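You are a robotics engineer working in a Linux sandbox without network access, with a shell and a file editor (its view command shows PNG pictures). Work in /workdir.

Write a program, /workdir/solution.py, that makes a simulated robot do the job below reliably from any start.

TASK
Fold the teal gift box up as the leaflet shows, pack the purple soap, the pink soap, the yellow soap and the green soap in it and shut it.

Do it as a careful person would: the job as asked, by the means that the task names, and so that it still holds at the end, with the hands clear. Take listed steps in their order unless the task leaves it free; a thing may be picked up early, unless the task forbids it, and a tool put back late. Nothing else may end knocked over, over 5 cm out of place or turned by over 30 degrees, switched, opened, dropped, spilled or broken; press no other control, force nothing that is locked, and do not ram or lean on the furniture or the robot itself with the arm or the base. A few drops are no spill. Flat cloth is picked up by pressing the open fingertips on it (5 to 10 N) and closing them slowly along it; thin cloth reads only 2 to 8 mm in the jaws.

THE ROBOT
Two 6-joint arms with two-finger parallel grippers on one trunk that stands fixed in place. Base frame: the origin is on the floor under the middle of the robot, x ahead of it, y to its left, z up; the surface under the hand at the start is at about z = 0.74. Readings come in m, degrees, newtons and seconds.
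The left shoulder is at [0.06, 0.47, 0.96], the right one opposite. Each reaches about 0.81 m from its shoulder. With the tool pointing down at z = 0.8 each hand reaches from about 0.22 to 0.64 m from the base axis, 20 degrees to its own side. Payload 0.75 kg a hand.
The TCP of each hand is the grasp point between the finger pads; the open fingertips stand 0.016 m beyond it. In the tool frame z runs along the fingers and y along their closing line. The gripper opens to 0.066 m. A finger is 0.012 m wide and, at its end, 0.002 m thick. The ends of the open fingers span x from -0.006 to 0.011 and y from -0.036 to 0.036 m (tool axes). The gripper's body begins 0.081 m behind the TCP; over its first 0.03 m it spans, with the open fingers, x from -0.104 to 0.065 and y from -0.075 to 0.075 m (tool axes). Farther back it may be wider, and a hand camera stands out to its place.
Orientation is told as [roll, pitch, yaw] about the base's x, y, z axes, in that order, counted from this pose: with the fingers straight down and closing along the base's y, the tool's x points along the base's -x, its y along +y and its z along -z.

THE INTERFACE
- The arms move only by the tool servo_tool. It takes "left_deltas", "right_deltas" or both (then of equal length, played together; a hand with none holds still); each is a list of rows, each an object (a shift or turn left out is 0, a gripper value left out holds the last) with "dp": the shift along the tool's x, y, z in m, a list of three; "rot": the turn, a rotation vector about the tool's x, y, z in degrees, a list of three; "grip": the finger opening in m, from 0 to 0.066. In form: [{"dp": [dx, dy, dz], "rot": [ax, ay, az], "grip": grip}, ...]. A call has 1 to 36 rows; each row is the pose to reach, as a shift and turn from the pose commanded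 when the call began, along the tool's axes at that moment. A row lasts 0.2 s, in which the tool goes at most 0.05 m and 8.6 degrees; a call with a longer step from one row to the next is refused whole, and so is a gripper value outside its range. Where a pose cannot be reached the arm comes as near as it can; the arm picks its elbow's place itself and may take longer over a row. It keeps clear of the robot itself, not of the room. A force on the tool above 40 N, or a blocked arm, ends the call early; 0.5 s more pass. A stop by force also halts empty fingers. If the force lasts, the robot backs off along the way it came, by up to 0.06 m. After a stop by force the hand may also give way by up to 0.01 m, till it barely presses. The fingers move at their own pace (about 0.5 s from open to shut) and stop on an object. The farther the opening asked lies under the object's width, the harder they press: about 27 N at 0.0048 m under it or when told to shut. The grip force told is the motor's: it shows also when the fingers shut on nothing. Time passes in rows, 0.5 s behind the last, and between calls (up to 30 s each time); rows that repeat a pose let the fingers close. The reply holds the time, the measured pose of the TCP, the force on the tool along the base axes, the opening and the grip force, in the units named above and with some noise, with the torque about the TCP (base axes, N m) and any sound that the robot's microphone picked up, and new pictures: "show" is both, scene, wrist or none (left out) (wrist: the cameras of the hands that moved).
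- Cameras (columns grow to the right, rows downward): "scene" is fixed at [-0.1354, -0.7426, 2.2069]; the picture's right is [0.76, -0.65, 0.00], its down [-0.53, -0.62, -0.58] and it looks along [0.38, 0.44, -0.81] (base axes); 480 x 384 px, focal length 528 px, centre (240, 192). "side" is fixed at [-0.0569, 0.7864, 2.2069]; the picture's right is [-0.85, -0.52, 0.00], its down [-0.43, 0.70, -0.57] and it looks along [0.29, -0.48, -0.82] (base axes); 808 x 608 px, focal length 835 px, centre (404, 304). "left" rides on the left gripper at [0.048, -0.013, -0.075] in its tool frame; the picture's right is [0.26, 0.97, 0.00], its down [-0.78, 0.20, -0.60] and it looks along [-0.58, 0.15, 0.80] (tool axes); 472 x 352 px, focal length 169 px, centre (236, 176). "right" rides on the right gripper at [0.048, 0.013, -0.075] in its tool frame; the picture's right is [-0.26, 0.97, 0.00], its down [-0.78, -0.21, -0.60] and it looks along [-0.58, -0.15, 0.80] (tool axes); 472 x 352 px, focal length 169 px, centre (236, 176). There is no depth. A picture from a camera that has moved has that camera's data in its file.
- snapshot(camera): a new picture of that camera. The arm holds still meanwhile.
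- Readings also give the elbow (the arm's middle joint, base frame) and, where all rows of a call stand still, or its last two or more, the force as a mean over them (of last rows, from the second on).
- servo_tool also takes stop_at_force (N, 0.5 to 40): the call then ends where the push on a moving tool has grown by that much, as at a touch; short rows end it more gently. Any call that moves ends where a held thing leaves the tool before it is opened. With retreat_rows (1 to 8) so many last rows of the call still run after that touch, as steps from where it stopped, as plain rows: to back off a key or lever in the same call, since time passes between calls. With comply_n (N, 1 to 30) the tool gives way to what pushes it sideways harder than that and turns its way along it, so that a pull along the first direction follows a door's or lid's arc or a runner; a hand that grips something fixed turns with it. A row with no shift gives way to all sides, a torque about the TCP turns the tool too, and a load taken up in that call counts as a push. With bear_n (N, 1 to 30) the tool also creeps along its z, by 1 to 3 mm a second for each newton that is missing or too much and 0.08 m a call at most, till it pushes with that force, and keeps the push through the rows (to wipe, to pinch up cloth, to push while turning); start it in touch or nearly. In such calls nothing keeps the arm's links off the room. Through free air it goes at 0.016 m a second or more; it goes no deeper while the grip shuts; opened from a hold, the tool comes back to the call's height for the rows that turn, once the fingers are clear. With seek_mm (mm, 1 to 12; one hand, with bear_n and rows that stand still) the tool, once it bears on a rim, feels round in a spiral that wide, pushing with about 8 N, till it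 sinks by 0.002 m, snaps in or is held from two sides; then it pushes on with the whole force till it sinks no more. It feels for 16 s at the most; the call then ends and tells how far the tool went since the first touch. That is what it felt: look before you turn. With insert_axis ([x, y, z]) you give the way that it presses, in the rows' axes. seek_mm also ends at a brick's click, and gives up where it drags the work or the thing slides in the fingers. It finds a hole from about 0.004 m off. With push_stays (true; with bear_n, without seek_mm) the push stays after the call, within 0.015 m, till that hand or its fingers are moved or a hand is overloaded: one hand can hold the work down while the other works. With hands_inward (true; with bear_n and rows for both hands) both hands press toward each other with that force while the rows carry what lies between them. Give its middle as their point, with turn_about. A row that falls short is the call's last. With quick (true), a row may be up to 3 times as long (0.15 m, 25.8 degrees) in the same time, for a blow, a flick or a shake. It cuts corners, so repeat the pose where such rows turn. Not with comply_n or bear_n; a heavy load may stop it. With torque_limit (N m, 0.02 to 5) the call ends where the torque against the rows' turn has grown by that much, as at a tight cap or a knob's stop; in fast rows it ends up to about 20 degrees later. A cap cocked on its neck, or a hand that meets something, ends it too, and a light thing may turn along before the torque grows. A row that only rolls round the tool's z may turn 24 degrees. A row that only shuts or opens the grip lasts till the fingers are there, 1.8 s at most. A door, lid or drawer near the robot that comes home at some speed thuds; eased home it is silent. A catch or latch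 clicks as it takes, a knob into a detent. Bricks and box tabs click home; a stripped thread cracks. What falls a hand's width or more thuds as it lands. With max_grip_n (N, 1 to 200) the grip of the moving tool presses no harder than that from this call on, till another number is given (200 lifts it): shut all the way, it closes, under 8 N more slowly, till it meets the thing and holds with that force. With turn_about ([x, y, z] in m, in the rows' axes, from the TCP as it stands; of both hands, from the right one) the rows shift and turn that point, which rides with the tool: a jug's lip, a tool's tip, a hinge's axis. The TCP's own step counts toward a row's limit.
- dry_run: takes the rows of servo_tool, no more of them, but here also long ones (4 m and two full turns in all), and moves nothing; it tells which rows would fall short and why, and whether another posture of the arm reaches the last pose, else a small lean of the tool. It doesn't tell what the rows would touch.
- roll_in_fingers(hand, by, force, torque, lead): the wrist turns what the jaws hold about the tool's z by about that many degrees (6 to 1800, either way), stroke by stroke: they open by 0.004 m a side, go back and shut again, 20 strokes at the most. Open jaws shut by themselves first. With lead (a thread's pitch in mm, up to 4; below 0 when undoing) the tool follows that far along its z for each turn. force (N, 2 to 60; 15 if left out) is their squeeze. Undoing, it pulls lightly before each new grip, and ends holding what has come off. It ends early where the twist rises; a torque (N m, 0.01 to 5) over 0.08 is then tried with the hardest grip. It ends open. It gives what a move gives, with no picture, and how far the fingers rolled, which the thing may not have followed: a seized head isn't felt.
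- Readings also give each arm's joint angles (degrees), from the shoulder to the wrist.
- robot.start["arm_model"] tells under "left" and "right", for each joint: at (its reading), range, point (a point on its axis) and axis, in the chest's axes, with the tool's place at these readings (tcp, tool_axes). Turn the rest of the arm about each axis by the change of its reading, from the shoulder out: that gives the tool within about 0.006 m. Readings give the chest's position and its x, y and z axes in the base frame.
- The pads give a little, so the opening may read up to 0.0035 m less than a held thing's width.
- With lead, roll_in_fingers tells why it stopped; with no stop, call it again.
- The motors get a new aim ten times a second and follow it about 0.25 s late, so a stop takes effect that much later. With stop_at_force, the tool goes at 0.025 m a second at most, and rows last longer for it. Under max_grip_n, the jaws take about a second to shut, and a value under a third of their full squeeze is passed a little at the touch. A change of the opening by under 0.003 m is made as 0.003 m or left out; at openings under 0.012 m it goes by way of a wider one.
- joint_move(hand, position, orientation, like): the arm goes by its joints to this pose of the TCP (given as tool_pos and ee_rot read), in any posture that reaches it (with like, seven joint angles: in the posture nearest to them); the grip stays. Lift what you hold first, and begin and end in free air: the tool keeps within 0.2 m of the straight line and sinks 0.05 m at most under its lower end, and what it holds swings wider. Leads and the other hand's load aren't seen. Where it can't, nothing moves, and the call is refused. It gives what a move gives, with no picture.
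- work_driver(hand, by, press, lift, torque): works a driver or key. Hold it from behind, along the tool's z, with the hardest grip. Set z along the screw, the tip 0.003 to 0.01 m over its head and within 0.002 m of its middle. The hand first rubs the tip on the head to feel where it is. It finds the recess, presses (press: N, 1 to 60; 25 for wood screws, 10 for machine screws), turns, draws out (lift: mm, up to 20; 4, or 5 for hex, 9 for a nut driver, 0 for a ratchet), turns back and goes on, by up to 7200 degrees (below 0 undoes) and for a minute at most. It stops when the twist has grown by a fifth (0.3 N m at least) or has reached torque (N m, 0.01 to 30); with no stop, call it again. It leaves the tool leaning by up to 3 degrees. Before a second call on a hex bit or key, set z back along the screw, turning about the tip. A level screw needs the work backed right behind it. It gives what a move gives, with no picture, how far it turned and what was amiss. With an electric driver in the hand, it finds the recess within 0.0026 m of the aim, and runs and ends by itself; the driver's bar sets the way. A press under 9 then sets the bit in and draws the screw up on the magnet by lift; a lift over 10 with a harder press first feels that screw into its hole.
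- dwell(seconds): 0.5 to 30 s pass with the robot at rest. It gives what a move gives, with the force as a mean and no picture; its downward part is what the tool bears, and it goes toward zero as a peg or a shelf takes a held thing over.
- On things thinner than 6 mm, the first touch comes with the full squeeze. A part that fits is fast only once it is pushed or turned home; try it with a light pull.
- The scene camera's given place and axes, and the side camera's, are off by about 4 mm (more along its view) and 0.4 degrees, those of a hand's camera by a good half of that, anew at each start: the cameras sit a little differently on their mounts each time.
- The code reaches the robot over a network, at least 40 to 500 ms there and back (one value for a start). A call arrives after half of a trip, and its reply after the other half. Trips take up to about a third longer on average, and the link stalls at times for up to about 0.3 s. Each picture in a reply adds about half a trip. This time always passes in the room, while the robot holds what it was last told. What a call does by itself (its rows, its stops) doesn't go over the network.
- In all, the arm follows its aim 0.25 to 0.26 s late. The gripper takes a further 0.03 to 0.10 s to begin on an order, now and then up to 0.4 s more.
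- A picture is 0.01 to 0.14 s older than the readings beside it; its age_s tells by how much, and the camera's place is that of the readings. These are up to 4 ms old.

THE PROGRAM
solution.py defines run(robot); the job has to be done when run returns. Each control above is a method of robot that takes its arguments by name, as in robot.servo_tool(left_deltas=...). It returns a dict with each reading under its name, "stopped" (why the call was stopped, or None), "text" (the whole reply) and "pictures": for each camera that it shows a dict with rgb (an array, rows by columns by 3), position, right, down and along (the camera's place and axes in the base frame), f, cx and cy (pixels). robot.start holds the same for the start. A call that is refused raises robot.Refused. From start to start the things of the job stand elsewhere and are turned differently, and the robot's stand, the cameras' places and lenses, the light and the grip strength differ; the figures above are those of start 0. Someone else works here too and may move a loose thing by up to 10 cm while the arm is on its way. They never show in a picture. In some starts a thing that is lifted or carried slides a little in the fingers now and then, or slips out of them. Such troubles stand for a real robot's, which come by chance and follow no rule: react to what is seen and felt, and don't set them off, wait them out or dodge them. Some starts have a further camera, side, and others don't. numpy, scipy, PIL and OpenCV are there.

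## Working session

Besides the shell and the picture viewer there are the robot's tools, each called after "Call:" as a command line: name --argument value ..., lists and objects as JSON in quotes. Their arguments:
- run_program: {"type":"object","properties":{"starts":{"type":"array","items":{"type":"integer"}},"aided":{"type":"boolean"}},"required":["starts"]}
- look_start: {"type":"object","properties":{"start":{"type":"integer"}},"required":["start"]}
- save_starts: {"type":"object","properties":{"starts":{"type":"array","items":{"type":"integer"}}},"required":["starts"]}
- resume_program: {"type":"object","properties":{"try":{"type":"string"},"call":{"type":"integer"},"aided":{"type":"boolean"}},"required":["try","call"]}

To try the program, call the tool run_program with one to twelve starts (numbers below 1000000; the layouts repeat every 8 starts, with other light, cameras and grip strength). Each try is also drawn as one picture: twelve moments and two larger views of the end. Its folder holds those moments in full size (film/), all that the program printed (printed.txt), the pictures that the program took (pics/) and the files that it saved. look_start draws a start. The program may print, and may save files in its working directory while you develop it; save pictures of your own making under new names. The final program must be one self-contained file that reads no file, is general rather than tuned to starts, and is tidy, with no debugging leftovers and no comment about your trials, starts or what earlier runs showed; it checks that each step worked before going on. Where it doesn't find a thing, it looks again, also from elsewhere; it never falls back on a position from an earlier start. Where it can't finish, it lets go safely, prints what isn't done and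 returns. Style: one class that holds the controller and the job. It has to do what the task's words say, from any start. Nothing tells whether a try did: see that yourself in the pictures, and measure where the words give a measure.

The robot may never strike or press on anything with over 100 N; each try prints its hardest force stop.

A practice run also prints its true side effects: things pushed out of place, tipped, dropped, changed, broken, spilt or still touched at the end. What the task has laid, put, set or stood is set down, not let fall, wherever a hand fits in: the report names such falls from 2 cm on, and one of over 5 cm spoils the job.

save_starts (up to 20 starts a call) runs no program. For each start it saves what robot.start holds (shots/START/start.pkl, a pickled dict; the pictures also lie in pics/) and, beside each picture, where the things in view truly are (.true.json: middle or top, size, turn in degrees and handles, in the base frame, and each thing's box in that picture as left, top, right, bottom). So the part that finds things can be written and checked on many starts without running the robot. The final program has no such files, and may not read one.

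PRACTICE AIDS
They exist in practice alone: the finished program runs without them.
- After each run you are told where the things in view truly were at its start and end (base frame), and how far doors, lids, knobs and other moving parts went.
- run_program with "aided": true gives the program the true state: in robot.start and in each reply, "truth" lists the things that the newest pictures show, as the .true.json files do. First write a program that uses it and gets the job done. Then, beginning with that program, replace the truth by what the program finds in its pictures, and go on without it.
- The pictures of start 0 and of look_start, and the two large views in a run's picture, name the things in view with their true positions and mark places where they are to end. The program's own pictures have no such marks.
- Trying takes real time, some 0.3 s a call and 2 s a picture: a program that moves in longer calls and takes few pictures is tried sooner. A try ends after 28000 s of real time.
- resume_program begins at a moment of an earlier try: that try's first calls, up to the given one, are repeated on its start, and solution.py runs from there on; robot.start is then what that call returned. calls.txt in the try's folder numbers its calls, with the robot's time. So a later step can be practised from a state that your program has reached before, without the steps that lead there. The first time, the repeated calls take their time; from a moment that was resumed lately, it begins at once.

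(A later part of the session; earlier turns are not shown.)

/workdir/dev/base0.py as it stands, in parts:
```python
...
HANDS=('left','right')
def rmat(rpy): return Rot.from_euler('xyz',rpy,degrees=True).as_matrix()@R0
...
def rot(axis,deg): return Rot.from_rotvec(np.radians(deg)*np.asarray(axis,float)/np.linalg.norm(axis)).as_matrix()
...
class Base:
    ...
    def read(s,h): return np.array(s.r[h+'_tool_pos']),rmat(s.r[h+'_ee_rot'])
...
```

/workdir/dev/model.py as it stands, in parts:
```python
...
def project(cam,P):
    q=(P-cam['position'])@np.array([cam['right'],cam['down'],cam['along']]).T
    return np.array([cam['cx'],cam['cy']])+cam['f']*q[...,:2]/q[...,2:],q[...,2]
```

View /tmp/a.png

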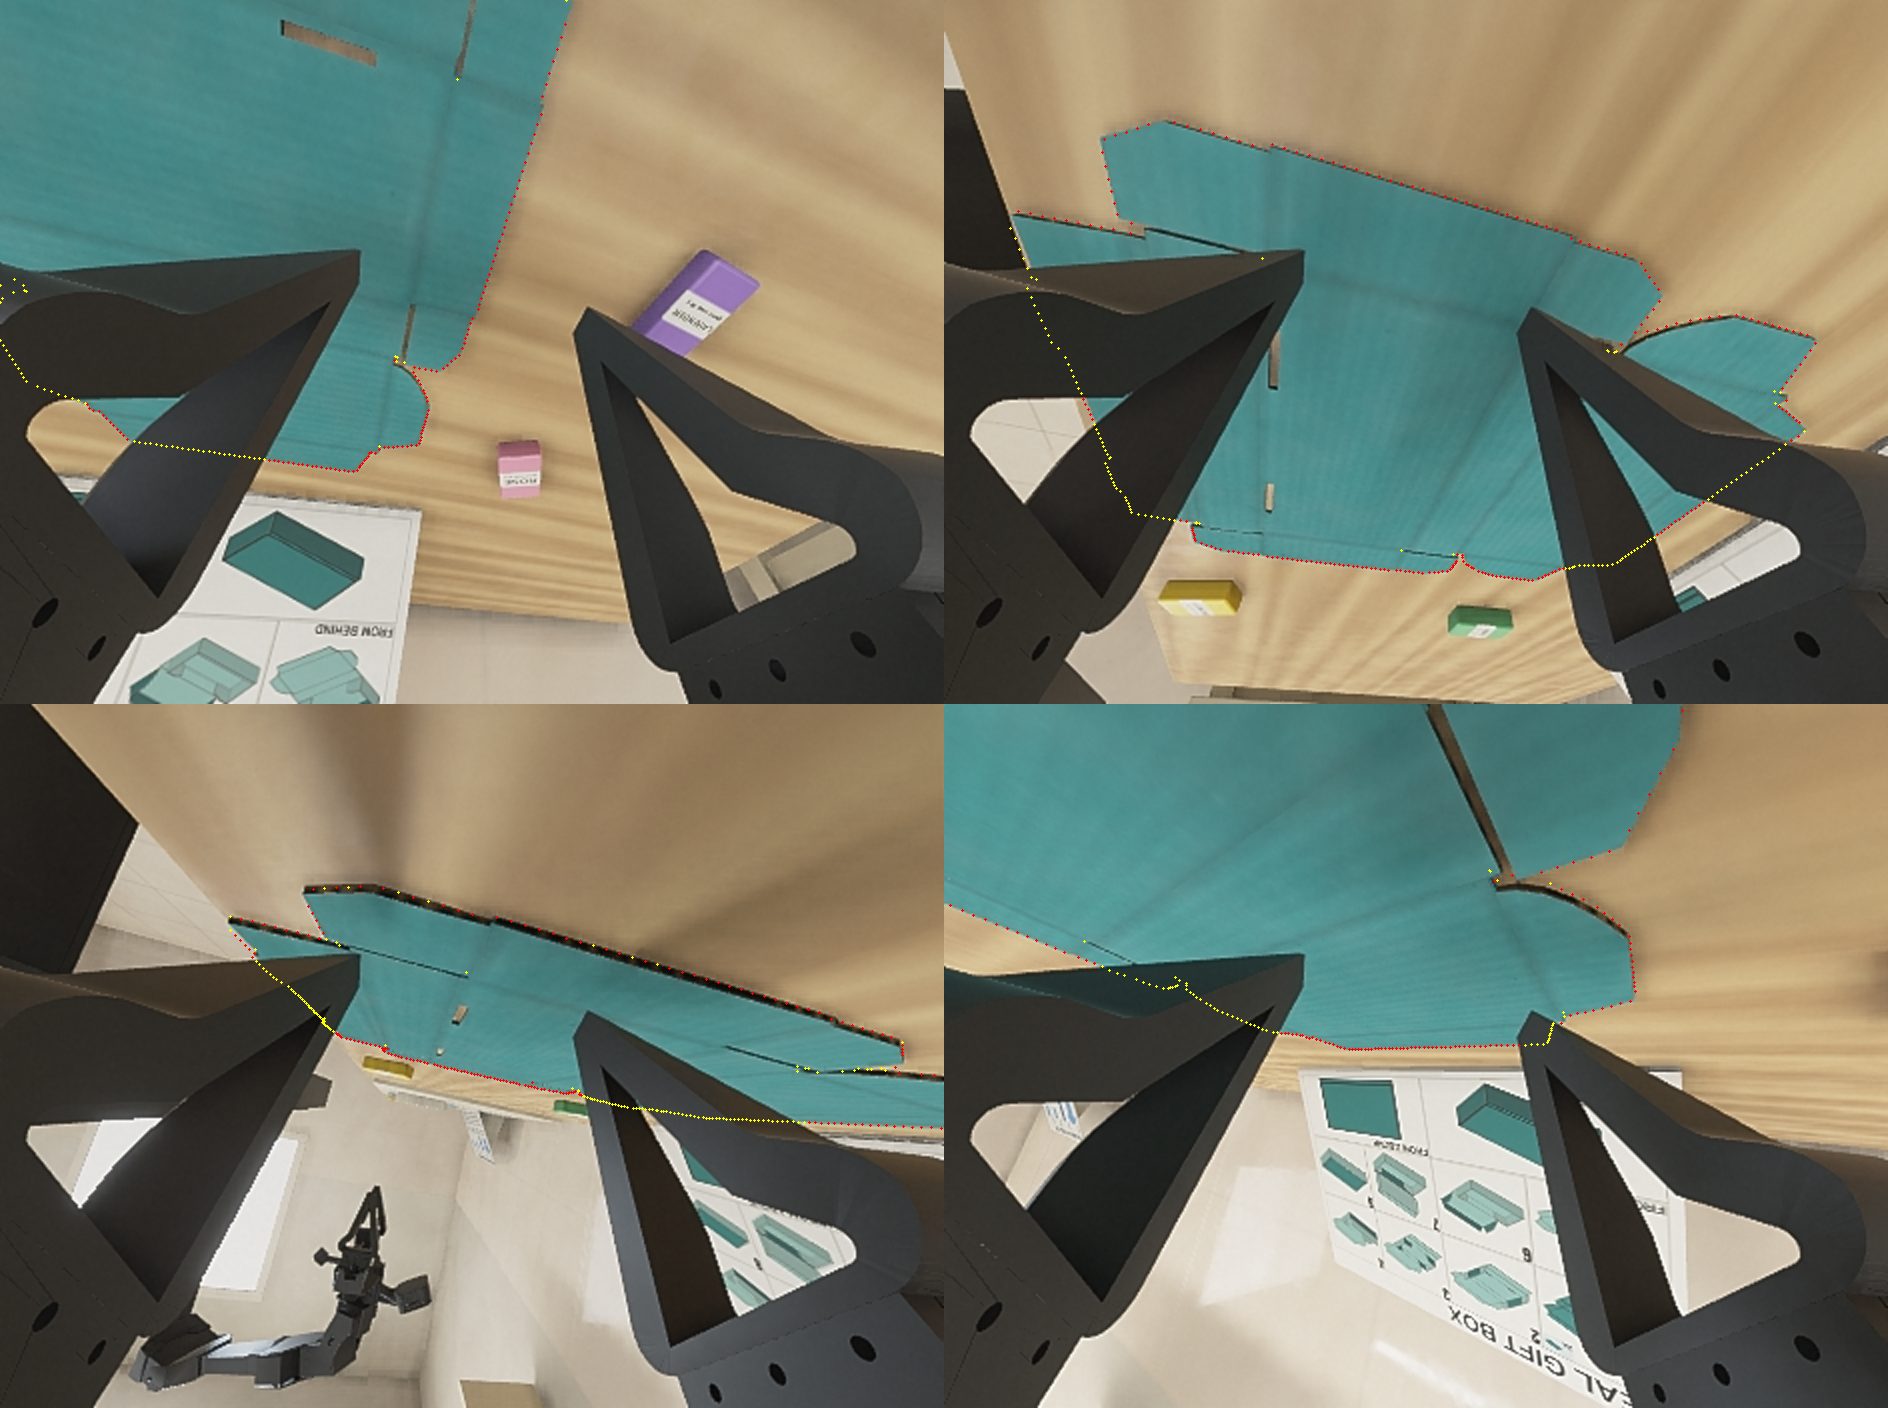

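```bash
cd /workdir; cat > dev/kin.py <<'E'
class Arm:
    def __init__(s,m,chest=np.array([0,0,.96])):
        k=[0,1,3,4,5,6]
        s.at=np.array(m['at'])[k]; s.range=np.array(m['range'])[k]
        s.point=np.array(m['point'])[k]+chest; s.axis=np.array(m['axis'])[k]; s.axis/=np.linalg.norm(s.axis,axis=1)[:,None]
        s.tcp=np.array(m['tcp'])+chest; s.R=Rot.from_matrix(np.array(m['tool_axes']).T).as_matrix()
    def fk(s,q):
        R=np.eye(3);t=np.zeros(3);pts=[];axs=[]
        Rs=Rot.from_rotvec(s.axis*np.radians(q-s.at)[:,None]).as_matrix()
        for c,a,Rj in zip(s.point,s.axis,Rs):
            pts.append(R@c+t);axs.append(R@a)
            t=R@(c-Rj@c)+t;R=R@Rj
        return R@s.tcp+t,R@s.R,np.array(pts),np.array(axs)
    def jac(s,q):
        p,R,pts,axs=s.fk(q)
        return p,R,np.vstack([np.cross(axs,p-pts).T,axs.T])
    def ik(s,p,R,q):
        q=np.array(q,float)
        for i in range(40):
            p0,R1,J=s.jac(q); e=np.r_[p-p0,Rot.from_matrix(R@R1.T).as_rotvec()]
            if abs(e).max()<1e-5: break
            d=np.degrees(np.linalg.solve(J.T@J+1e-6*np.eye(6),J.T@e)); q+=d*min(1,15/abs(d).max())
        return q,abs(e).max()
    def gravity(s,q):
        p,R,pts,axs=s.fk(q)
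        ms=[(1,.8,pts[1]*.3+pts[2]*.7),(2,.32,pts[2]*.4+pts[3]*.6),(3,.41,pts[3]*.3+pts[4]*.7),(4,.12,pts[4]*.5+pts[5]*.5),(5,.75,p+R@[-.012,0,-.105])]
        return np.array([sum(np.cross(c-pts[j],[0,0,-9.81*m])@axs[j] for i,m,c in ms if i>=j) for j in range(6)])
def qread(r,h): return np.array(r[h+'_joint angles'])[[0,1,3,4,5,6]]
E
cat > dev/calan.py <<'E'
import sys
for f in('base0','model','kin'): exec(open(f'/workdir/dev/{f}.py').read())
from scipy.optimize import least_squares
log=pickle.load(open(sys.argv[1]+'/log.pkl','rb')); cal=pickle.load(open(sys.argv[1]+'/cal.pkl','rb'))
np.set_printoptions(precision=2)
for h in HANDS:
    A=Arm(log[0]['r']['arm_model'][h]); D=[]
    prev=None
    for e,hh,o in cal:
        r=e['r']
        if hh!=h or h+'_joint angles' not in r or o['n']<100: continue
        p,R=np.array(r[h+'_tool_pos']),rmat(r[h+'_ee_rot']); q=qread(r,h); 
        pf,Rf=A.fk(q)[:2]
        q,_=A.ik(p,R,q); cam=r['pictures'][h]
        qc,_=A.ik(*e['cmd'][h],q)
        print(h[0],'fkerr',(pf-p)*1000,'q-qc',q-qc,'g',A.gravity(q),'dir',np.sign(q-prev).astype(int) if prev is not None else '')
        D.append((q,p,R,cam,o,np.sign(q-prev) if prev is not None else np.zeros(6)));prev=q
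    def res(x,mode):
        out=[]
        for q,p,R,cam,o,sg in D:
            g=A.gravity(q)
            dq=x[:6]+x[12:18]*g*(mode>0)+x[18:24]*np.tanh(g/.03)*(mode>1)
            p1,R1=A.fk(q+dq)[:2]
            c=p1+R1@(R.T@(cam['position']-p)+x[6:9]/1000); Rc=R1@rot(x[9:12]+1e-9,np.linalg.norm(x[9:12]))@R.T
            e=np.r_[c-cam['position']-o['x'][:3],Rot.from_matrix(Rc@Rot.from_rotvec(o['x'][3:]).as_matrix().T).as_rotvec()]
            out.append(np.r_[e[:3]*1000,np.degrees(e[3:])*3])
        return np.r_[np.ravel(out),x[:6]/10,x[6:9]/3,x[9:12]/.5,x[12:18]/2,x[18:24]/2]
    for mode in(0,1,2):
        s=least_squares(res,np.zeros(24),args=(mode,),loss='soft_l1'); r=res(s.x,mode)[:-24].reshape(-1,6)
        print(mode,s.x.reshape(4,6),'rms',np.sqrt((r**2).mean(0))/[1,1,1,3,3,3])
    print(r/[1,1,1,3,3,3])
E
python3 dev/calan.py runs/003_start5
```

```text
l fkerr [-0.22 -0.09 -0.07] q-qc [0. 0. 0. 0. 0. 0.] g [ 0.    6.29  4.06  0.06  0.06 -0.  ] dir 
l fkerr [ 0.04 -0.24  0.11] q-qc [-0.09  0.37  0.85  0.01 -0.08 -0.3 ] g [ 0.    7.66  3.58  0.06  0.05 -0.  ] dir [ 1  1  1  1 -1  1]
l fkerr [ 0.2   0.26 -0.19] q-qc [-0.07  0.21  0.07  0.18  0.14 -0.18] g [ 0.    7.87  3.3  -0.05  0.06  0.  ] dir [ 1  1  1  1 -1 -1]
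l fkerr [-0.1  -0.2   0.43] q-qc [ 0.18  1.73 -0.31 -1.04  0.24  1.07] g [ 0.    6.91  2.67 -0.23 -0.09  0.  ] dir [-1 -1  1  1 -1 -1]
l fkerr [ 0.03 -0.34 -0.12] q-qc [ 0.1   0.64  0.06 -0.26 -0.29 -0.  ] g [ 0.    6.07  1.9  -0.2  -0.49  0.  ] dir [-1 -1  1  1  1 -1]
l fkerr [ 0.04 -0.33  0.06] q-qc [-0.01  0.17  0.98 -0.68 -0.39  0.7 ] g [ 0.    7.23  3.   -0.02  0.43  0.  ] dir [ 1  1 -1 -1 -1  1]
l fkerr [ 0.56 -0.   -0.01] q-qc [ 0.12  0.15  1.06 -0.29 -0.58  0.24] g [ 0.    8.04  3.35  0.04  0.33 -0.  ] dir [ 1  1 -1 -1  1  1]
l fkerr [0.51 0.17 0.14] q-qc [ 0.07  0.61 -0.13 -3.02  0.5   2.87] g [ 0.    7.94  3.26 -0.04  0.33  0.  ] dir [-1  1  1  1 -1 -1]
l fkerr [0.19 0.32 0.12] q-qc [-0.13  1.33  0.74 -0.13 -0.3  -0.05] g [ 0.    7.21  3.    0.02  0.06 -0.  ] dir [ 1 -1  1 -1  1  1]
l fkerr [-0.23  0.07 -0.14] q-qc [-0.11  1.75 -0.35 -0.7   0.55  0.55] g [ 0.    6.92  2.85 -0.09  0.13  0.04] dir [-1 -1  1  1 -1 -1]
l fkerr [ 0.34  0.38 -0.23] q-qc [ 0.02  0.23  0.57 -0.79 -0.07  0.77] g [ 0.    7.18  2.83 -0.21 -0.13  0.06] dir [-1  1 -1  1  1 -1]
l fkerr [ 0.31 -0.26  0.29] q-qc [-0.15  0.32  0.77  0.56 -0.33 -0.64] g [ 0.    7.46  3.25  0.25  0.06 -0.  ] dir [ 1 -1 -1 -1  1  1]
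0 [[ 0.25  0.18 -0.37 -0.59  0.04  1.55]
 [ 0.03  0.49  1.53  0.16  0.1  -0.01]
 [ 0.    0.    0.    0.    0.    0.  ]
 [ 0.    0.    0.    0.    0.    0.  ]] rms [0.99 1.66 1.67 0.19 0.17 0.16]
1 [[ 0.22  1.12 -0.17 -0.47  0.16  1.46]
 [-0.03  0.53  1.77  0.1   0.03 -0.01]
 [ 0.   -0.13 -0.08  0.93  0.06  0.2 ]
 [ 0.    0.    0.    0.    0.    0.  ]] rms [0.92 1.71 1.5  0.19 0.18 0.13]
2 [[ 0.22  1.06 -0.17 -0.46  0.19  1.46]
 [-0.11  0.56  1.84  0.09 -0.   -0.01]
 [-0.   -0.13 -0.07  0.53  0.25  0.02]
 [-0.    0.04 -0.01  0.13 -0.05  0.14]] rms [0.92 1.73 1.5  0.18 0.17 0.11]
[[-2.27 -5.55  2.73  0.49  0.27 -0.09]
 [-0.9  -0.53 -2.41 -0.14 -0.43 -0.13]
 [-0.31 -0.36  2.33  0.1  -0.04  0.01]
 [-0.01  0.03  0.87  0.05  0.16 -0.09]
 [ 0.35  0.64  0.34  0.12  0.12 -0.07]
 [-0.04 -0.1  -0.62  0.17 -0.09  0.14]
 [ 1.65  1.37 -0.63 -0.21 -0.12 -0.1 ]
 [-0.75 -0.42  1.73  0.09 -0.13  0.17]
 [ 0.45  0.03 -0.18 -0.06  0.11  0.2 ]
 [ 0.39 -0.05 -0.51  0.1   0.04  0.  ]
 [ 0.33 -0.28  0.07 -0.09 -0.06 -0.03]
 [ 0.51  1.48 -1.86 -0.09 -0.07  0.02]]
r fkerr [ 0.04  0.13 -0.3 ] q-qc [0. 0. 0. 0. 0. 0.] g [ 0.    7.23  4.06  0.07  0.04 -0.  ] dir 
r fkerr [-0.47  0.27 -0.51] q-qc [-0.16  0.14  1.52  0.05 -0.75 -0.08] g [ 0.    8.62  3.79  0.05  0.05 -0.  ] dir [-1  1 -1 -1 -1 -1]
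r fkerr [-0.39  0.01 -0.07] q-qc [-0.07  0.62 -0.01  0.15  0.09  0.27] g [ 0.    8.81  3.57 -0.06  0.05  0.  ] dir [ 1  1  1  1 -1 -1]
r fkerr [ 0.47 -0.22  0.14] q-qc [ 0.    2.17  0.02 -0.03  0.   -0.01] g [ 0.    7.83  3.   -0.27 -0.04  0.  ] dir [-1 -1  1  1 -1 -1]
r fkerr [-0.79 -0.07 -0.22] q-qc [ 0.02  1.81 -0.05 -0.24 -0.4   0.09] g [ 0.    6.98  2.29 -0.25 -0.41  0.  ] dir [-1 -1  1  1 -1 -1]
r fkerr [-0.05 -0.62 -0.42] q-qc [-0.01  0.53  0.92 -0.58 -0.4   0.73] g [ 0.    8.17  3.34 -0.03  0.43 -0.  ] dir [ 1  1 -1 -1 -1  1]
r fkerr [0.15 0.04 0.59] q-qc [ 0.03  0.56  0.76  0.21 -0.03 -0.19] g [ 0.    8.93  3.66  0.02  0.32 -0.  ] dir [ 1  1 -1 -1  1  1]
r fkerr [-0.01 -0.11 -0.07] q-qc [-0.08  1.47  0.09 -0.52 -0.    0.56] g [ 0.    8.86  3.58 -0.05  0.47 -0.  ] dir [-1  1  1  1 -1 -1]
r fkerr [-0.31 -0.19 -0.18] q-qc [-0.08  1.92  0.81  0.28 -0.23 -0.24] g [ 0.    8.06  3.24  0.01  0.05 -0.  ] dir [ 1 -1  1 -1  1  1]
r fkerr [ 0.18 -0.13  0.23] q-qc [ 0.06  2.17 -0.04 -0.22  0.16  0.31] g [ 0.    7.75  3.12 -0.12  0.16  0.04] dir [-1 -1  1  1 -1  1]
r fkerr [ 0.15 -0.14 -0.5 ] q-qc [-0.14  0.5   0.68 -0.58  0.07  0.65] g [ 0.    8.1   3.18 -0.25 -0.05  0.06] dir [-1  1 -1  1  1 -1]
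r fkerr [-0.45  0.48  0.42] q-qc [-0.14  0.6   0.77  0.45 -0.37  0.  ] g [ 0.    8.35  3.53  0.26  0.12 -0.  ] dir [ 1 -1 -1 -1  1  1]
r fkerr [-0.    0.07  0.25] q-qc [ 0.08  0.71  0.54 -0.01 -0.24 -0.11] g [ 0.    8.45  3.5   0.08 -0.02 -0.  ] dir [-1  1 -1  1  1  1]
r fkerr [-0.27 -0.26 -0.18] q-qc [ 0.15  0.67  0.45 -0.02  0.28  0.65] g [ 0.    8.68  3.57 -0.08 -0.02  0.  ] dir [-1  1 -1 -1  1 -1]
r fkerr [ 0.07 -0.53 -0.28] q-qc [ 0.01  2.26  0.74  0.14 -0.24 -0.27] g [ 0.    8.72  3.73  0.05  0.03 -0.  ] dir [-1 -1 -1  1  1  1]
0 [[ 0.82  1.43 -1.87 -3.83  1.75 -3.65]
 [-5.56 -0.21 -0.41  0.13  0.52 -0.02]
 [ 0.    0.    0.    0.    0.    0.  ]
 [ 0.    0.    0.    0.    0.    0.  ]] rms [2.07 1.37 1.69 0.42 0.35 0.25]
1 [[ 0.79  1.9  -0.73 -3.71  1.95 -3.79]
 [-5.05 -0.34  0.04  0.23  0.54 -0.02]
 [ 0.   -0.05 -0.38 -0.38 -0.09  0.45]
 [ 0.    0.    0.    0.    0.    0.  ]] rms [1.88 1.28 1.65 0.44 0.32 0.26]
2 [[ 0.8   1.75 -0.64 -3.74  1.98 -3.78]
 [-5.28 -0.35  0.14  0.22  0.45 -0.02]
 [ 0.   -0.04 -0.41 -0.58 -0.07  0.04]
 [ 0.    0.07 -0.03  0.14  0.07  0.38]] rms [1.88 1.27 1.67 0.43 0.34 0.23]
[[-1.28  1.35  3.12  0.11  0.12 -0.17]
 [-0.44 -1.17 -1.65  0.32 -0.32  0.1 ]
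 [-2.08  0.33  1.19 -0.19 -0.42 -0.08]
 [ 0.05 -1.09  1.1   0.12 -0.13  0.1 ]
 [ 0.25 -0.05 -2.1   0.63 -0.1   0.39]
 [-0.09 -0.39 -0.37 -0.24 -0.05 -0.07]
 [ 0.16  0.73  0.49 -0.01 -0.06 -0.32]
 [-0.18 -0.33  1.01 -0.02  0.02 -0.17]
 [-0.5   1.71 -0.08 -0.18  0.14 -0.12]
 [ 0.53  0.1   0.25  0.17  0.55  0.09]
 [ 1.88 -2.01 -0.3   0.53  0.28  0.13]
 [ 1.95 -2.07 -1.4   0.23 -0.15 -0.15]
 [-5.96  2.34 -4.28 -1.21 -0.86  0.61]
 [-1.79 -0.27 -0.16  0.41 -0.48  0.05]
 [ 0.25 -1.41 -0.62  0.33 -0.1   0.11]]
```

```bash
cd /workdir; cat > dev/stiff.py <<'E'
import sys
for f in('base0','model','kin'): exec(open(f'/workdir/dev/{f}.py').read())
log=pickle.load(open(sys.argv[1]+'/log.pkl','rb'))
np.set_printoptions(precision=2)
for h in HANDS:
    A=Arm(log[0]['r']['arm_model'][h]); D=[]
    for e in log:
        r=e['r']
        if h+'_joint angles' not in r or e['tag'] not in('cal','touch','home') or r['stopped']: continue
        p,R=np.array(r[h+'_tool_pos']),rmat(r[h+'_ee_rot']); q=qread(r,h); 
        if np.linalg.norm(p-e['cmd'][h][0])>.025 or (D and np.allclose(e['cmd'][h][0],D[-1][-1])): continue
        q,_=A.ik(p,R,q); qc,_=A.ik(*e['cmd'][h],q)
        J=A.jac(q)[2]; tau=J.T@np.r_[r.get(h+'_mean force',r[h+'_contact_force']),r[h+'_moment']]
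        D.append((q-qc,tau,A.gravity(q),e['cmd'][h][0]))
    d,t,g=[np.array([x[i] for x in D]) for i in range(3)]
    for j in range(6):
        M=np.stack([t[:,j],g[:,j],1+0*g[:,j]],1)
        if j in(0,5): M[:,1]=0
        if j in (1,2): M[:,2]=0
        c=np.linalg.lstsq(M,d[:,j],rcond=None)[0]
        print(h,j,'deg/Nm,deg/g,const',np.round(c,3),'k Nm/rad',round(57.3/c[0]),'res',np.std(d[:,j]-M@c).round(2),'tau range',t[:,j].min().round(2),t[:,j].max().round(2))
E
python3 dev/stiff.py runs/003_start5
python3 - <<'E'
import pickle,numpy as np,cv2
rows=[]
for h in('left','right'):
    acc=[]
    for s in range(16):
        im=pickle.load(open(f'/workdir/shots/{s}/start.pkl','rb'))['pictures'][h]['rgb']
        acc.append((im.max(2)<85).astype(float))
    rows.append(cv2.resize(np.mean(acc,0)*255,None,fx=2,fy=2,interpolation=cv2.INTER_NEAREST))
cv2.imwrite('/tmp/a.png',np.hstack(rows))
E
```

```text
left 0 deg/Nm,deg/g,const [0.14 0.   0.01] k Nm/rad 411 res 0.13 tau range -0.9 1.05
left 1 deg/Nm,deg/g,const [0.31 0.01 0.  ] k Nm/rad 184 res 0.54 tau range -7.69 2.22
left 2 deg/Nm,deg/g,const [0.12 0.09 0.  ] k Nm/rad 472 res 0.22 tau range -3.34 3.75
left 3 deg/Nm,deg/g,const [ 0.37  0.47 -0.08] k Nm/rad 155 res 0.58 tau range -0.51 0.37
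left 4 deg/Nm,deg/g,const [ 0.15 -0.19  0.17] k Nm/rad 372 res 0.37 tau range -1.84 3.39
left 5 deg/Nm,deg/g,const [-3.01  0.    0.18] k Nm/rad -19 res 0.52 tau range -0.12 0.08
right 0 deg/Nm,deg/g,const [-0.1   0.   -0.13] k Nm/rad -591 res 0.11 tau range -1.08 1.16
right 1 deg/Nm,deg/g,const [0.22 0.11 0.  ] k Nm/rad 259 res 0.42 tau range -13.44 2.96
right 2 deg/Nm,deg/g,const [0.12 0.07 0.  ] k Nm/rad 496 res 0.27 tau range -3.69 4.11
right 3 deg/Nm,deg/g,const [0.6  0.3  0.13] k Nm/rad 96 res 0.24 tau range -0.55 0.79
right 4 deg/Nm,deg/g,const [ 0.19 -0.41  0.09] k Nm/rad 307 res 0.4 tau range -2.25 4.28
right 5 deg/Nm,deg/g,const [0.81 0.   0.27] k Nm/rad 71 res 0.3 tau range -0.12 0.09[ WARN:0@0.239] global loadsave.cpp:1063 imwrite_ Unsupported depth image for selected encoder is fallbacked to CV_8U.
```

View /tmp/a.png

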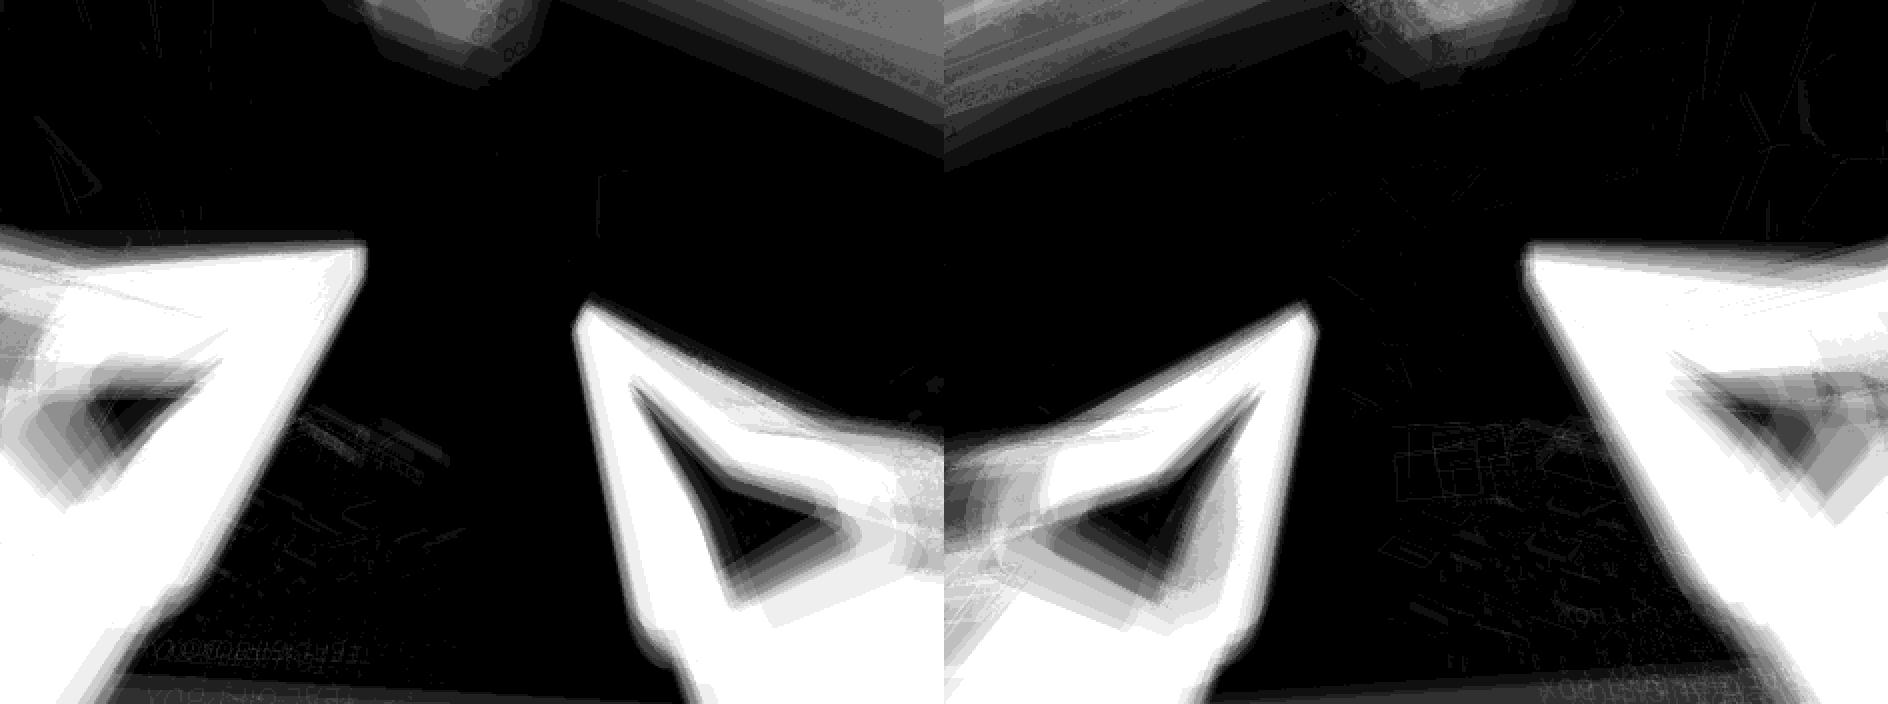

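```bash
cd /workdir; cat > dev/stiff2.py <<'E'
import sys
for f in('base0','model','kin'): exec(open(f'/workdir/dev/{f}.py').read())
log=pickle.load(open(sys.argv[1]+'/log.pkl','rb'))
np.set_printoptions(precision=2)
h='right'
A=Arm(log[0]['r']['arm_model'][h]); last=None
for i,e in enumerate(log):
        r=e['r']
        if h+'_joint angles' not in r : continue
        if last is not None and np.allclose(last,e['cmd'][h][0]) and i>4: continue
        last=e['cmd'][h][0]
        if i>64 and i%3: continue
        p,R=np.array(r[h+'_tool_pos']),rmat(r[h+'_ee_rot']); q=qread(r,h); 
        q,_=A.ik(p,R,q); qc,_=A.ik(*e['cmd'][h],q)
        J=A.jac(q)[2]; tau=J.T@np.r_[r.get(h+'_mean force',r[h+'_contact_force']),r[h+'_moment']]
        print(i,e['tag'],q-qc,tau,A.gravity(q)[1:3])
E
python3 dev/stiff2.py runs/003_start5
```

```text
0 start [0. 0. 0. 0. 0. 0.] [-0.09 -0.02 -0.2  -0.03 -0.12  0.01] [7.23 4.06]
1 home [ 0.02  0.07 -0.1  -0.06  0.11  0.02] [-0.36  0.41  1.22 -0.11  0.64 -0.01] [7.24 4.06]
2 home [0.09 1.19 0.01 0.15 0.13 0.13] [-0.1   0.04 -3.69  0.09 -2.25  0.06] [4.76 3.75]
3 cal [0.08 1.12 0.21 0.15 0.01 0.12] [ 0.06  0.16 -3.18  0.1  -1.97  0.03] [4.75 3.74]
4 cal [ 0.06  1.05  0.3   0.15 -0.02  0.1 ] [ 0.21  0.33 -2.42  0.22 -1.56  0.02] [4.74 3.74]
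46 cal [-0.16  0.14  1.52  0.05 -0.75 -0.08] [-0.04  1.13  4.11 -0.03  2.6  -0.03] [8.62 3.79]
47 cal [-0.07  0.62 -0.01  0.15  0.09  0.27] [ 0.21 -1.9  -1.26 -0.05 -0.03 -0.05] [8.81 3.57]
48 cal [ 0.    2.17  0.02 -0.03  0.   -0.01] [-1.08  1.4  -3.23  0.25 -2.15 -0.08] [7.83 3.  ]
49 cal [ 0.02  1.81 -0.05 -0.24 -0.4   0.09] [-0.99  2.09 -1.93  0.31 -1.78 -0.1 ] [6.98 2.29]
50 cal [-0.01  0.53  0.92 -0.58 -0.4   0.73] [-0.01 -0.49  2.55  0.04  1.2   0.09] [8.17 3.34]
51 cal [ 0.03  0.56  0.76  0.21 -0.03 -0.19] [0.02 0.32 3.65 0.11 2.15 0.03] [8.93 3.66]
52 cal [-0.08  1.47  0.09 -0.52 -0.    0.56] [-0.27 -0.06 -2.21 -0.06 -0.92 -0.11] [8.86 3.58]
53 cal [-0.08  1.92  0.81  0.28 -0.23 -0.24] [ 0.12  2.96  1.67 -0.09 -0.07 -0.07] [8.06 3.24]
54 cal [ 0.06  2.17 -0.04 -0.22  0.16  0.31] [-0.54  1.64 -3.01  0.16 -1.75 -0.12] [7.75 3.12]
55 cal [-0.14  0.5   0.68 -0.58  0.07  0.65] [ 1.03 -0.58  2.52 -0.55  1.38 -0.07] [8.1  3.18]
56 cal [-0.14  0.6   0.77  0.45 -0.37  0.  ] [-0.86 -0.01  3.22  0.36  1.97  0.05] [8.35 3.53]
57 cal [ 0.08  0.71  0.54 -0.01 -0.24 -0.11] [ 0.09  0.14  2.01 -0.1   1.62 -0.06] [8.45 3.5 ]
58 cal [ 0.15  0.67  0.45 -0.02  0.28  0.65] [0.03 0.49 2.95 0.15 2.27 0.08] [8.68 3.57]
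59 cal [ 0.01  2.26  0.74  0.14 -0.24 -0.27] [ 0.13  2.57  0.03 -0.11 -1.2  -0.03] [8.72 3.73]
60  [-0.2   0.5   0.89  0.16  0.23  0.24] [ 0.02  1.09  4.44 -0.12  3.47 -0.02] [9.45 3.68]
61 touch [-0.21  0.38  0.59  0.23  0.44  0.2 ] [-0.29 -0.57  3.68 -0.17  3.56 -0.01] [9.48 3.65]
62 touch [-0.22  0.42  0.12  0.22  0.72  0.09] [ 0.13 -0.89  3.86 -0.08  3.8  -0.04] [9.5  3.66]
63 touch [-0.22  0.24  0.05  0.21  0.83  0.09] [-0.04 -3.75  0.65 -0.09  2.36 -0.04] [9.5  3.66]
64 touch [-0.22  0.04  0.08  0.21  0.86  0.09] [-0.2  -4.44  0.13 -0.15  2.26 -0.08] [9.5  3.66]
66 touch [-0.24 -0.42  0.13  0.27  0.92  0.05] [ 0.18 -5.5   1.81 -0.02  4.04 -0.01] [9.51 3.67]
69 touch [-0.22 -0.93 -0.13  0.25  1.25  0.07] [ 0.03 -8.76  0.37 -0.07  4.28 -0.03] [9.52 3.68]
75 touch [-0.2  -0.21  0.34 -0.06  0.45  0.44] [ 0.69 -5.48  0.01  0.05  2.01 -0.07] [8.41 3.12]
78 touch [-0.24 -0.71  0.28  0.34  0.6   0.45] [ 0.77 -8.11 -0.57  0.27  2.52 -0.01] [8.43 3.12]
81 touch [-0.21 -1.17 -0.06  0.25  0.81  0.8 ] [ -0.05 -10.22  -1.79   0.48   2.46  -0.04] [8.47 3.13]
84 touch [-0.24 -1.83  0.13  0.62  0.84  0.42] [  0.61 -12.71  -2.29   0.72   3.18   0.02] [8.47 3.13]
87  [-0.02  1.63 -0.36  0.39 -0.29 -0.06] [-0.57 -0.09 -3.35  0.77 -1.83  0.07] [8.42 3.14]
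```

```bash
cd /workdir; cat > dev/fingba.py <<'E'
for f in('base0','model','kin'): exec(open(f'/workdir/dev/{f}.py').read())
from scipy.optimize import least_squares
from scipy.ndimage import map_coordinates
from scipy.sparse import lil_matrix
import glob
def nominal(h):
    g=1 if h=='left' else -1
    A=np.array([[g*.2565,.9665,0],[-.7755,g*.2058,-.5968],[-.5768,g*.1531,.8024]])
    return np.array([.0474,-g*.0127,-.0746]),A
# edges for the +y finger, with y counted from half the opening; inside point
E0=np.array([[[-.0052,.001,.0205],[-.027,.0085,-.045]],[[-.0052,.001,.0205],[.005,.001,.0205]],[[.005,.0025,.0205],[.021,.030,-.035]],[[-.0242,.0096,-.0555],[-.0242,.0096,-.073]]])
IN=np.array([.0,.006,-.01]); NS=[24,4,20,6]
pics=[]
for s in range(16):
    d=pickle.load(open(f'/workdir/shots/{s}/start.pkl','rb'))
    for h in HANDS: pics.append((h,d['pictures'][h]['rgb'],d[h+'_gripper_width'],d['pictures'][h]['f']))
def pts(E,w):
    P=[];T=[]
    for g in(1,-1):
        for e,n in zip(E,NS):
            u=np.linspace(.2,.8,n) if n<10 else np.linspace(.04,.85,n)
            P.append((e[0]+u[:,None]*(e[1]-e[0])+[0,w/2,0])*[1,g,1]); T.append(np.tile((e[1]-e[0])*[1,g,1],(n,1)))
    return np.vstack(P),np.vstack(T)
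def camof(h,x,f):
    c,A=nominal(h); A=A@Rot.from_rotvec(np.radians(x[3:])).as_matrix().T
    return dict(position=c+x[:3]/1000,right=A[0],down=A[1],along=A[2],f=f,cx=236,cy=176)
def find(pic,x,E,W):
    h,rgb,w,f=pic; c=camof(h,x,f); P,T=pts(E,w); uv=project(c,P)[0]; t=project(c,P+T*.01)[0]-uv
    n=np.stack([-t[:,1],t[:,0]],1); n/=np.linalg.norm(n,axis=1)[:,None]
    I=np.where(P[:,1:2]>0,1,-1)*[0,1,0]*(IN[1]+w/2)+IN*[1,0,1]; I[:,2]=np.where(P[:,2]<-.054,-.065,I[:,2])
    n*=np.sign(((uv-project(c,I)[0])*n).sum(1))[:,None]
    ss=np.arange(-W-3,W+3.01,.25); q=uv[:,None]+ss[None,:,None]*n[:,None]-.5
    L=map_coordinates(rgb.astype(np.float32)@np.float32([.3,.59,.11]),[q[...,1],q[...,0]],order=1,cval=np.nan)
    g=np.nan_to_num(L[:,16:-8]-L[:,8:-16])*(np.nan_to_num(L[:,:-24],nan=255)<85)*(np.nan_to_num(L[:,24:])>85)
    j=g.argmax(1); r=np.arange(len(j)); ok=(g[r,j]>30)&(j>2)&(j<g.shape[1]-3); j=np.clip(j,3,g.shape[1]-4)
    wv=np.stack([np.maximum(g[r,j+k]-.6*g[r,j],0) for k in range(-3,4)],1)+1e-9
    off=ss[12:-12][j]+.25*(wv@np.arange(-3,4))/wv.sum(1)
    return uv+off[:,None]*n,ok
def resid(pic,x,E,tgt,ok):
    h,rgb,w,f=pic; c=camof(h,x,f); P,T=pts(E,w); uv=project(c,P)[0]; t=project(c,P+T*.01)[0]-uv
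    t/=np.linalg.norm(t,axis=1)[:,None]; d=tgt-uv
    return (d[:,0]*t[:,1]-d[:,1]*t[:,0])*ok
N=len(pics); Xs=np.zeros((N,6)); E=E0.copy(); m=2*sum(NS)
for W in(14,10,6,3,2):
    obs=[find(p,x,E,W) for p,x in zip(pics,Xs)]
    def fun(v):
        Xs=v[:6*N].reshape(N,6); E=E0+v[6*N:].reshape(E0.shape)/1000
        r=np.concatenate([resid(p,x,E,*o) for p,x,o in zip(pics,Xs,obs)])/.3; k=max(W/2,1)
        r=np.sign(r)*k*np.sqrt(np.log1p((r/k)**2))
        return np.r_[r,(Xs/[2,2,2,.25,.25,.25]).ravel(),v[6*N:]/5]
    S=lil_matrix((N*m+6*N+E.size,6*N+E.size),dtype=int)
    for i in range(N): S[i*m:(i+1)*m,6*i:6*i+6]=1
    S[:N*m,6*N:]=1
    for i in range(6*N+E.size): S[N*m+i,i]=1
    v=least_squares(fun,np.r_[Xs.ravel(),(E-E0).ravel()*1000],jac_sparsity=S,max_nfev=25).x
    Xs=v[:6*N].reshape(N,6); E=E0+v[6*N:].reshape(E0.shape)/1000
    r=np.array([resid(p,x,E,*o) for p,x,o in zip(pics,Xs,obs)]); ok=np.array([o[1] for o in obs])
    print(W,ok.mean().round(2),np.median(abs(r[ok])).round(3))
print(np.round(E,4).tolist()); print('mean',Xs.mean(0),'sd',Xs.std(0)); print(Xs[10:12])
print('ok per edge',[ok[:,a:b].mean().round(2) for a,b in zip(np.cumsum([0]+NS*2),np.cumsum(NS*2))])
ims=[]
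for i in(4,11):
    im=cv2.resize(pics[i][1],None,fx=2,fy=2,interpolation=cv2.INTER_CUBIC)
    for u,o in zip(project(camof(pics[i][0],Xs[i],169.2),pts(E,.066)[0])[0],ok[i]): cv2.circle(im,tuple(np.round(2*u-.5).astype(int)),1,(255,0,0) if o else(255,255,0),-1)
    ims.append(im[200:])
cv2.imwrite('/tmp/a.png',np.hstack(ims)[...,::-1])
E
python3 dev/fingba.py
```

```text
14 0.93 0.09
10 0.96 0.09
6 0.94 0.081
3 0.93 0.081
2 0.93 0.08
[[[-0.0003, -0.0002, 0.0186], [-0.0239, 0.0064, -0.0463]], [[-0.0037, 0.0003, 0.0145], [0.0059, 0.0, 0.017]], [[0.0069, 0.0025, 0.0209], [0.0192, 0.0257, -0.0371]], [[-0.0186, 0.0079, -0.0554], [-0.0186, 0.0079, -0.0729]]]
mean [-0.1106 -0.1832  0.0703 -0.0384 -0.0004 -0.0485] sd [2.1359 1.213  2.4791 0.1244 0.1386 0.1146]
[[ 0.0287  0.4274  1.8138  0.1553  0.1021  0.1627]
 [-3.3755 -0.4724  2.144  -0.0296  0.089   0.1216]]
ok per edge [np.float64(0.98), np.float64(1.0), np.float64(0.98), np.float64(0.49), np.float64(0.99), np.float64(0.99), np.float64(0.99), np.float64(0.55)]
```

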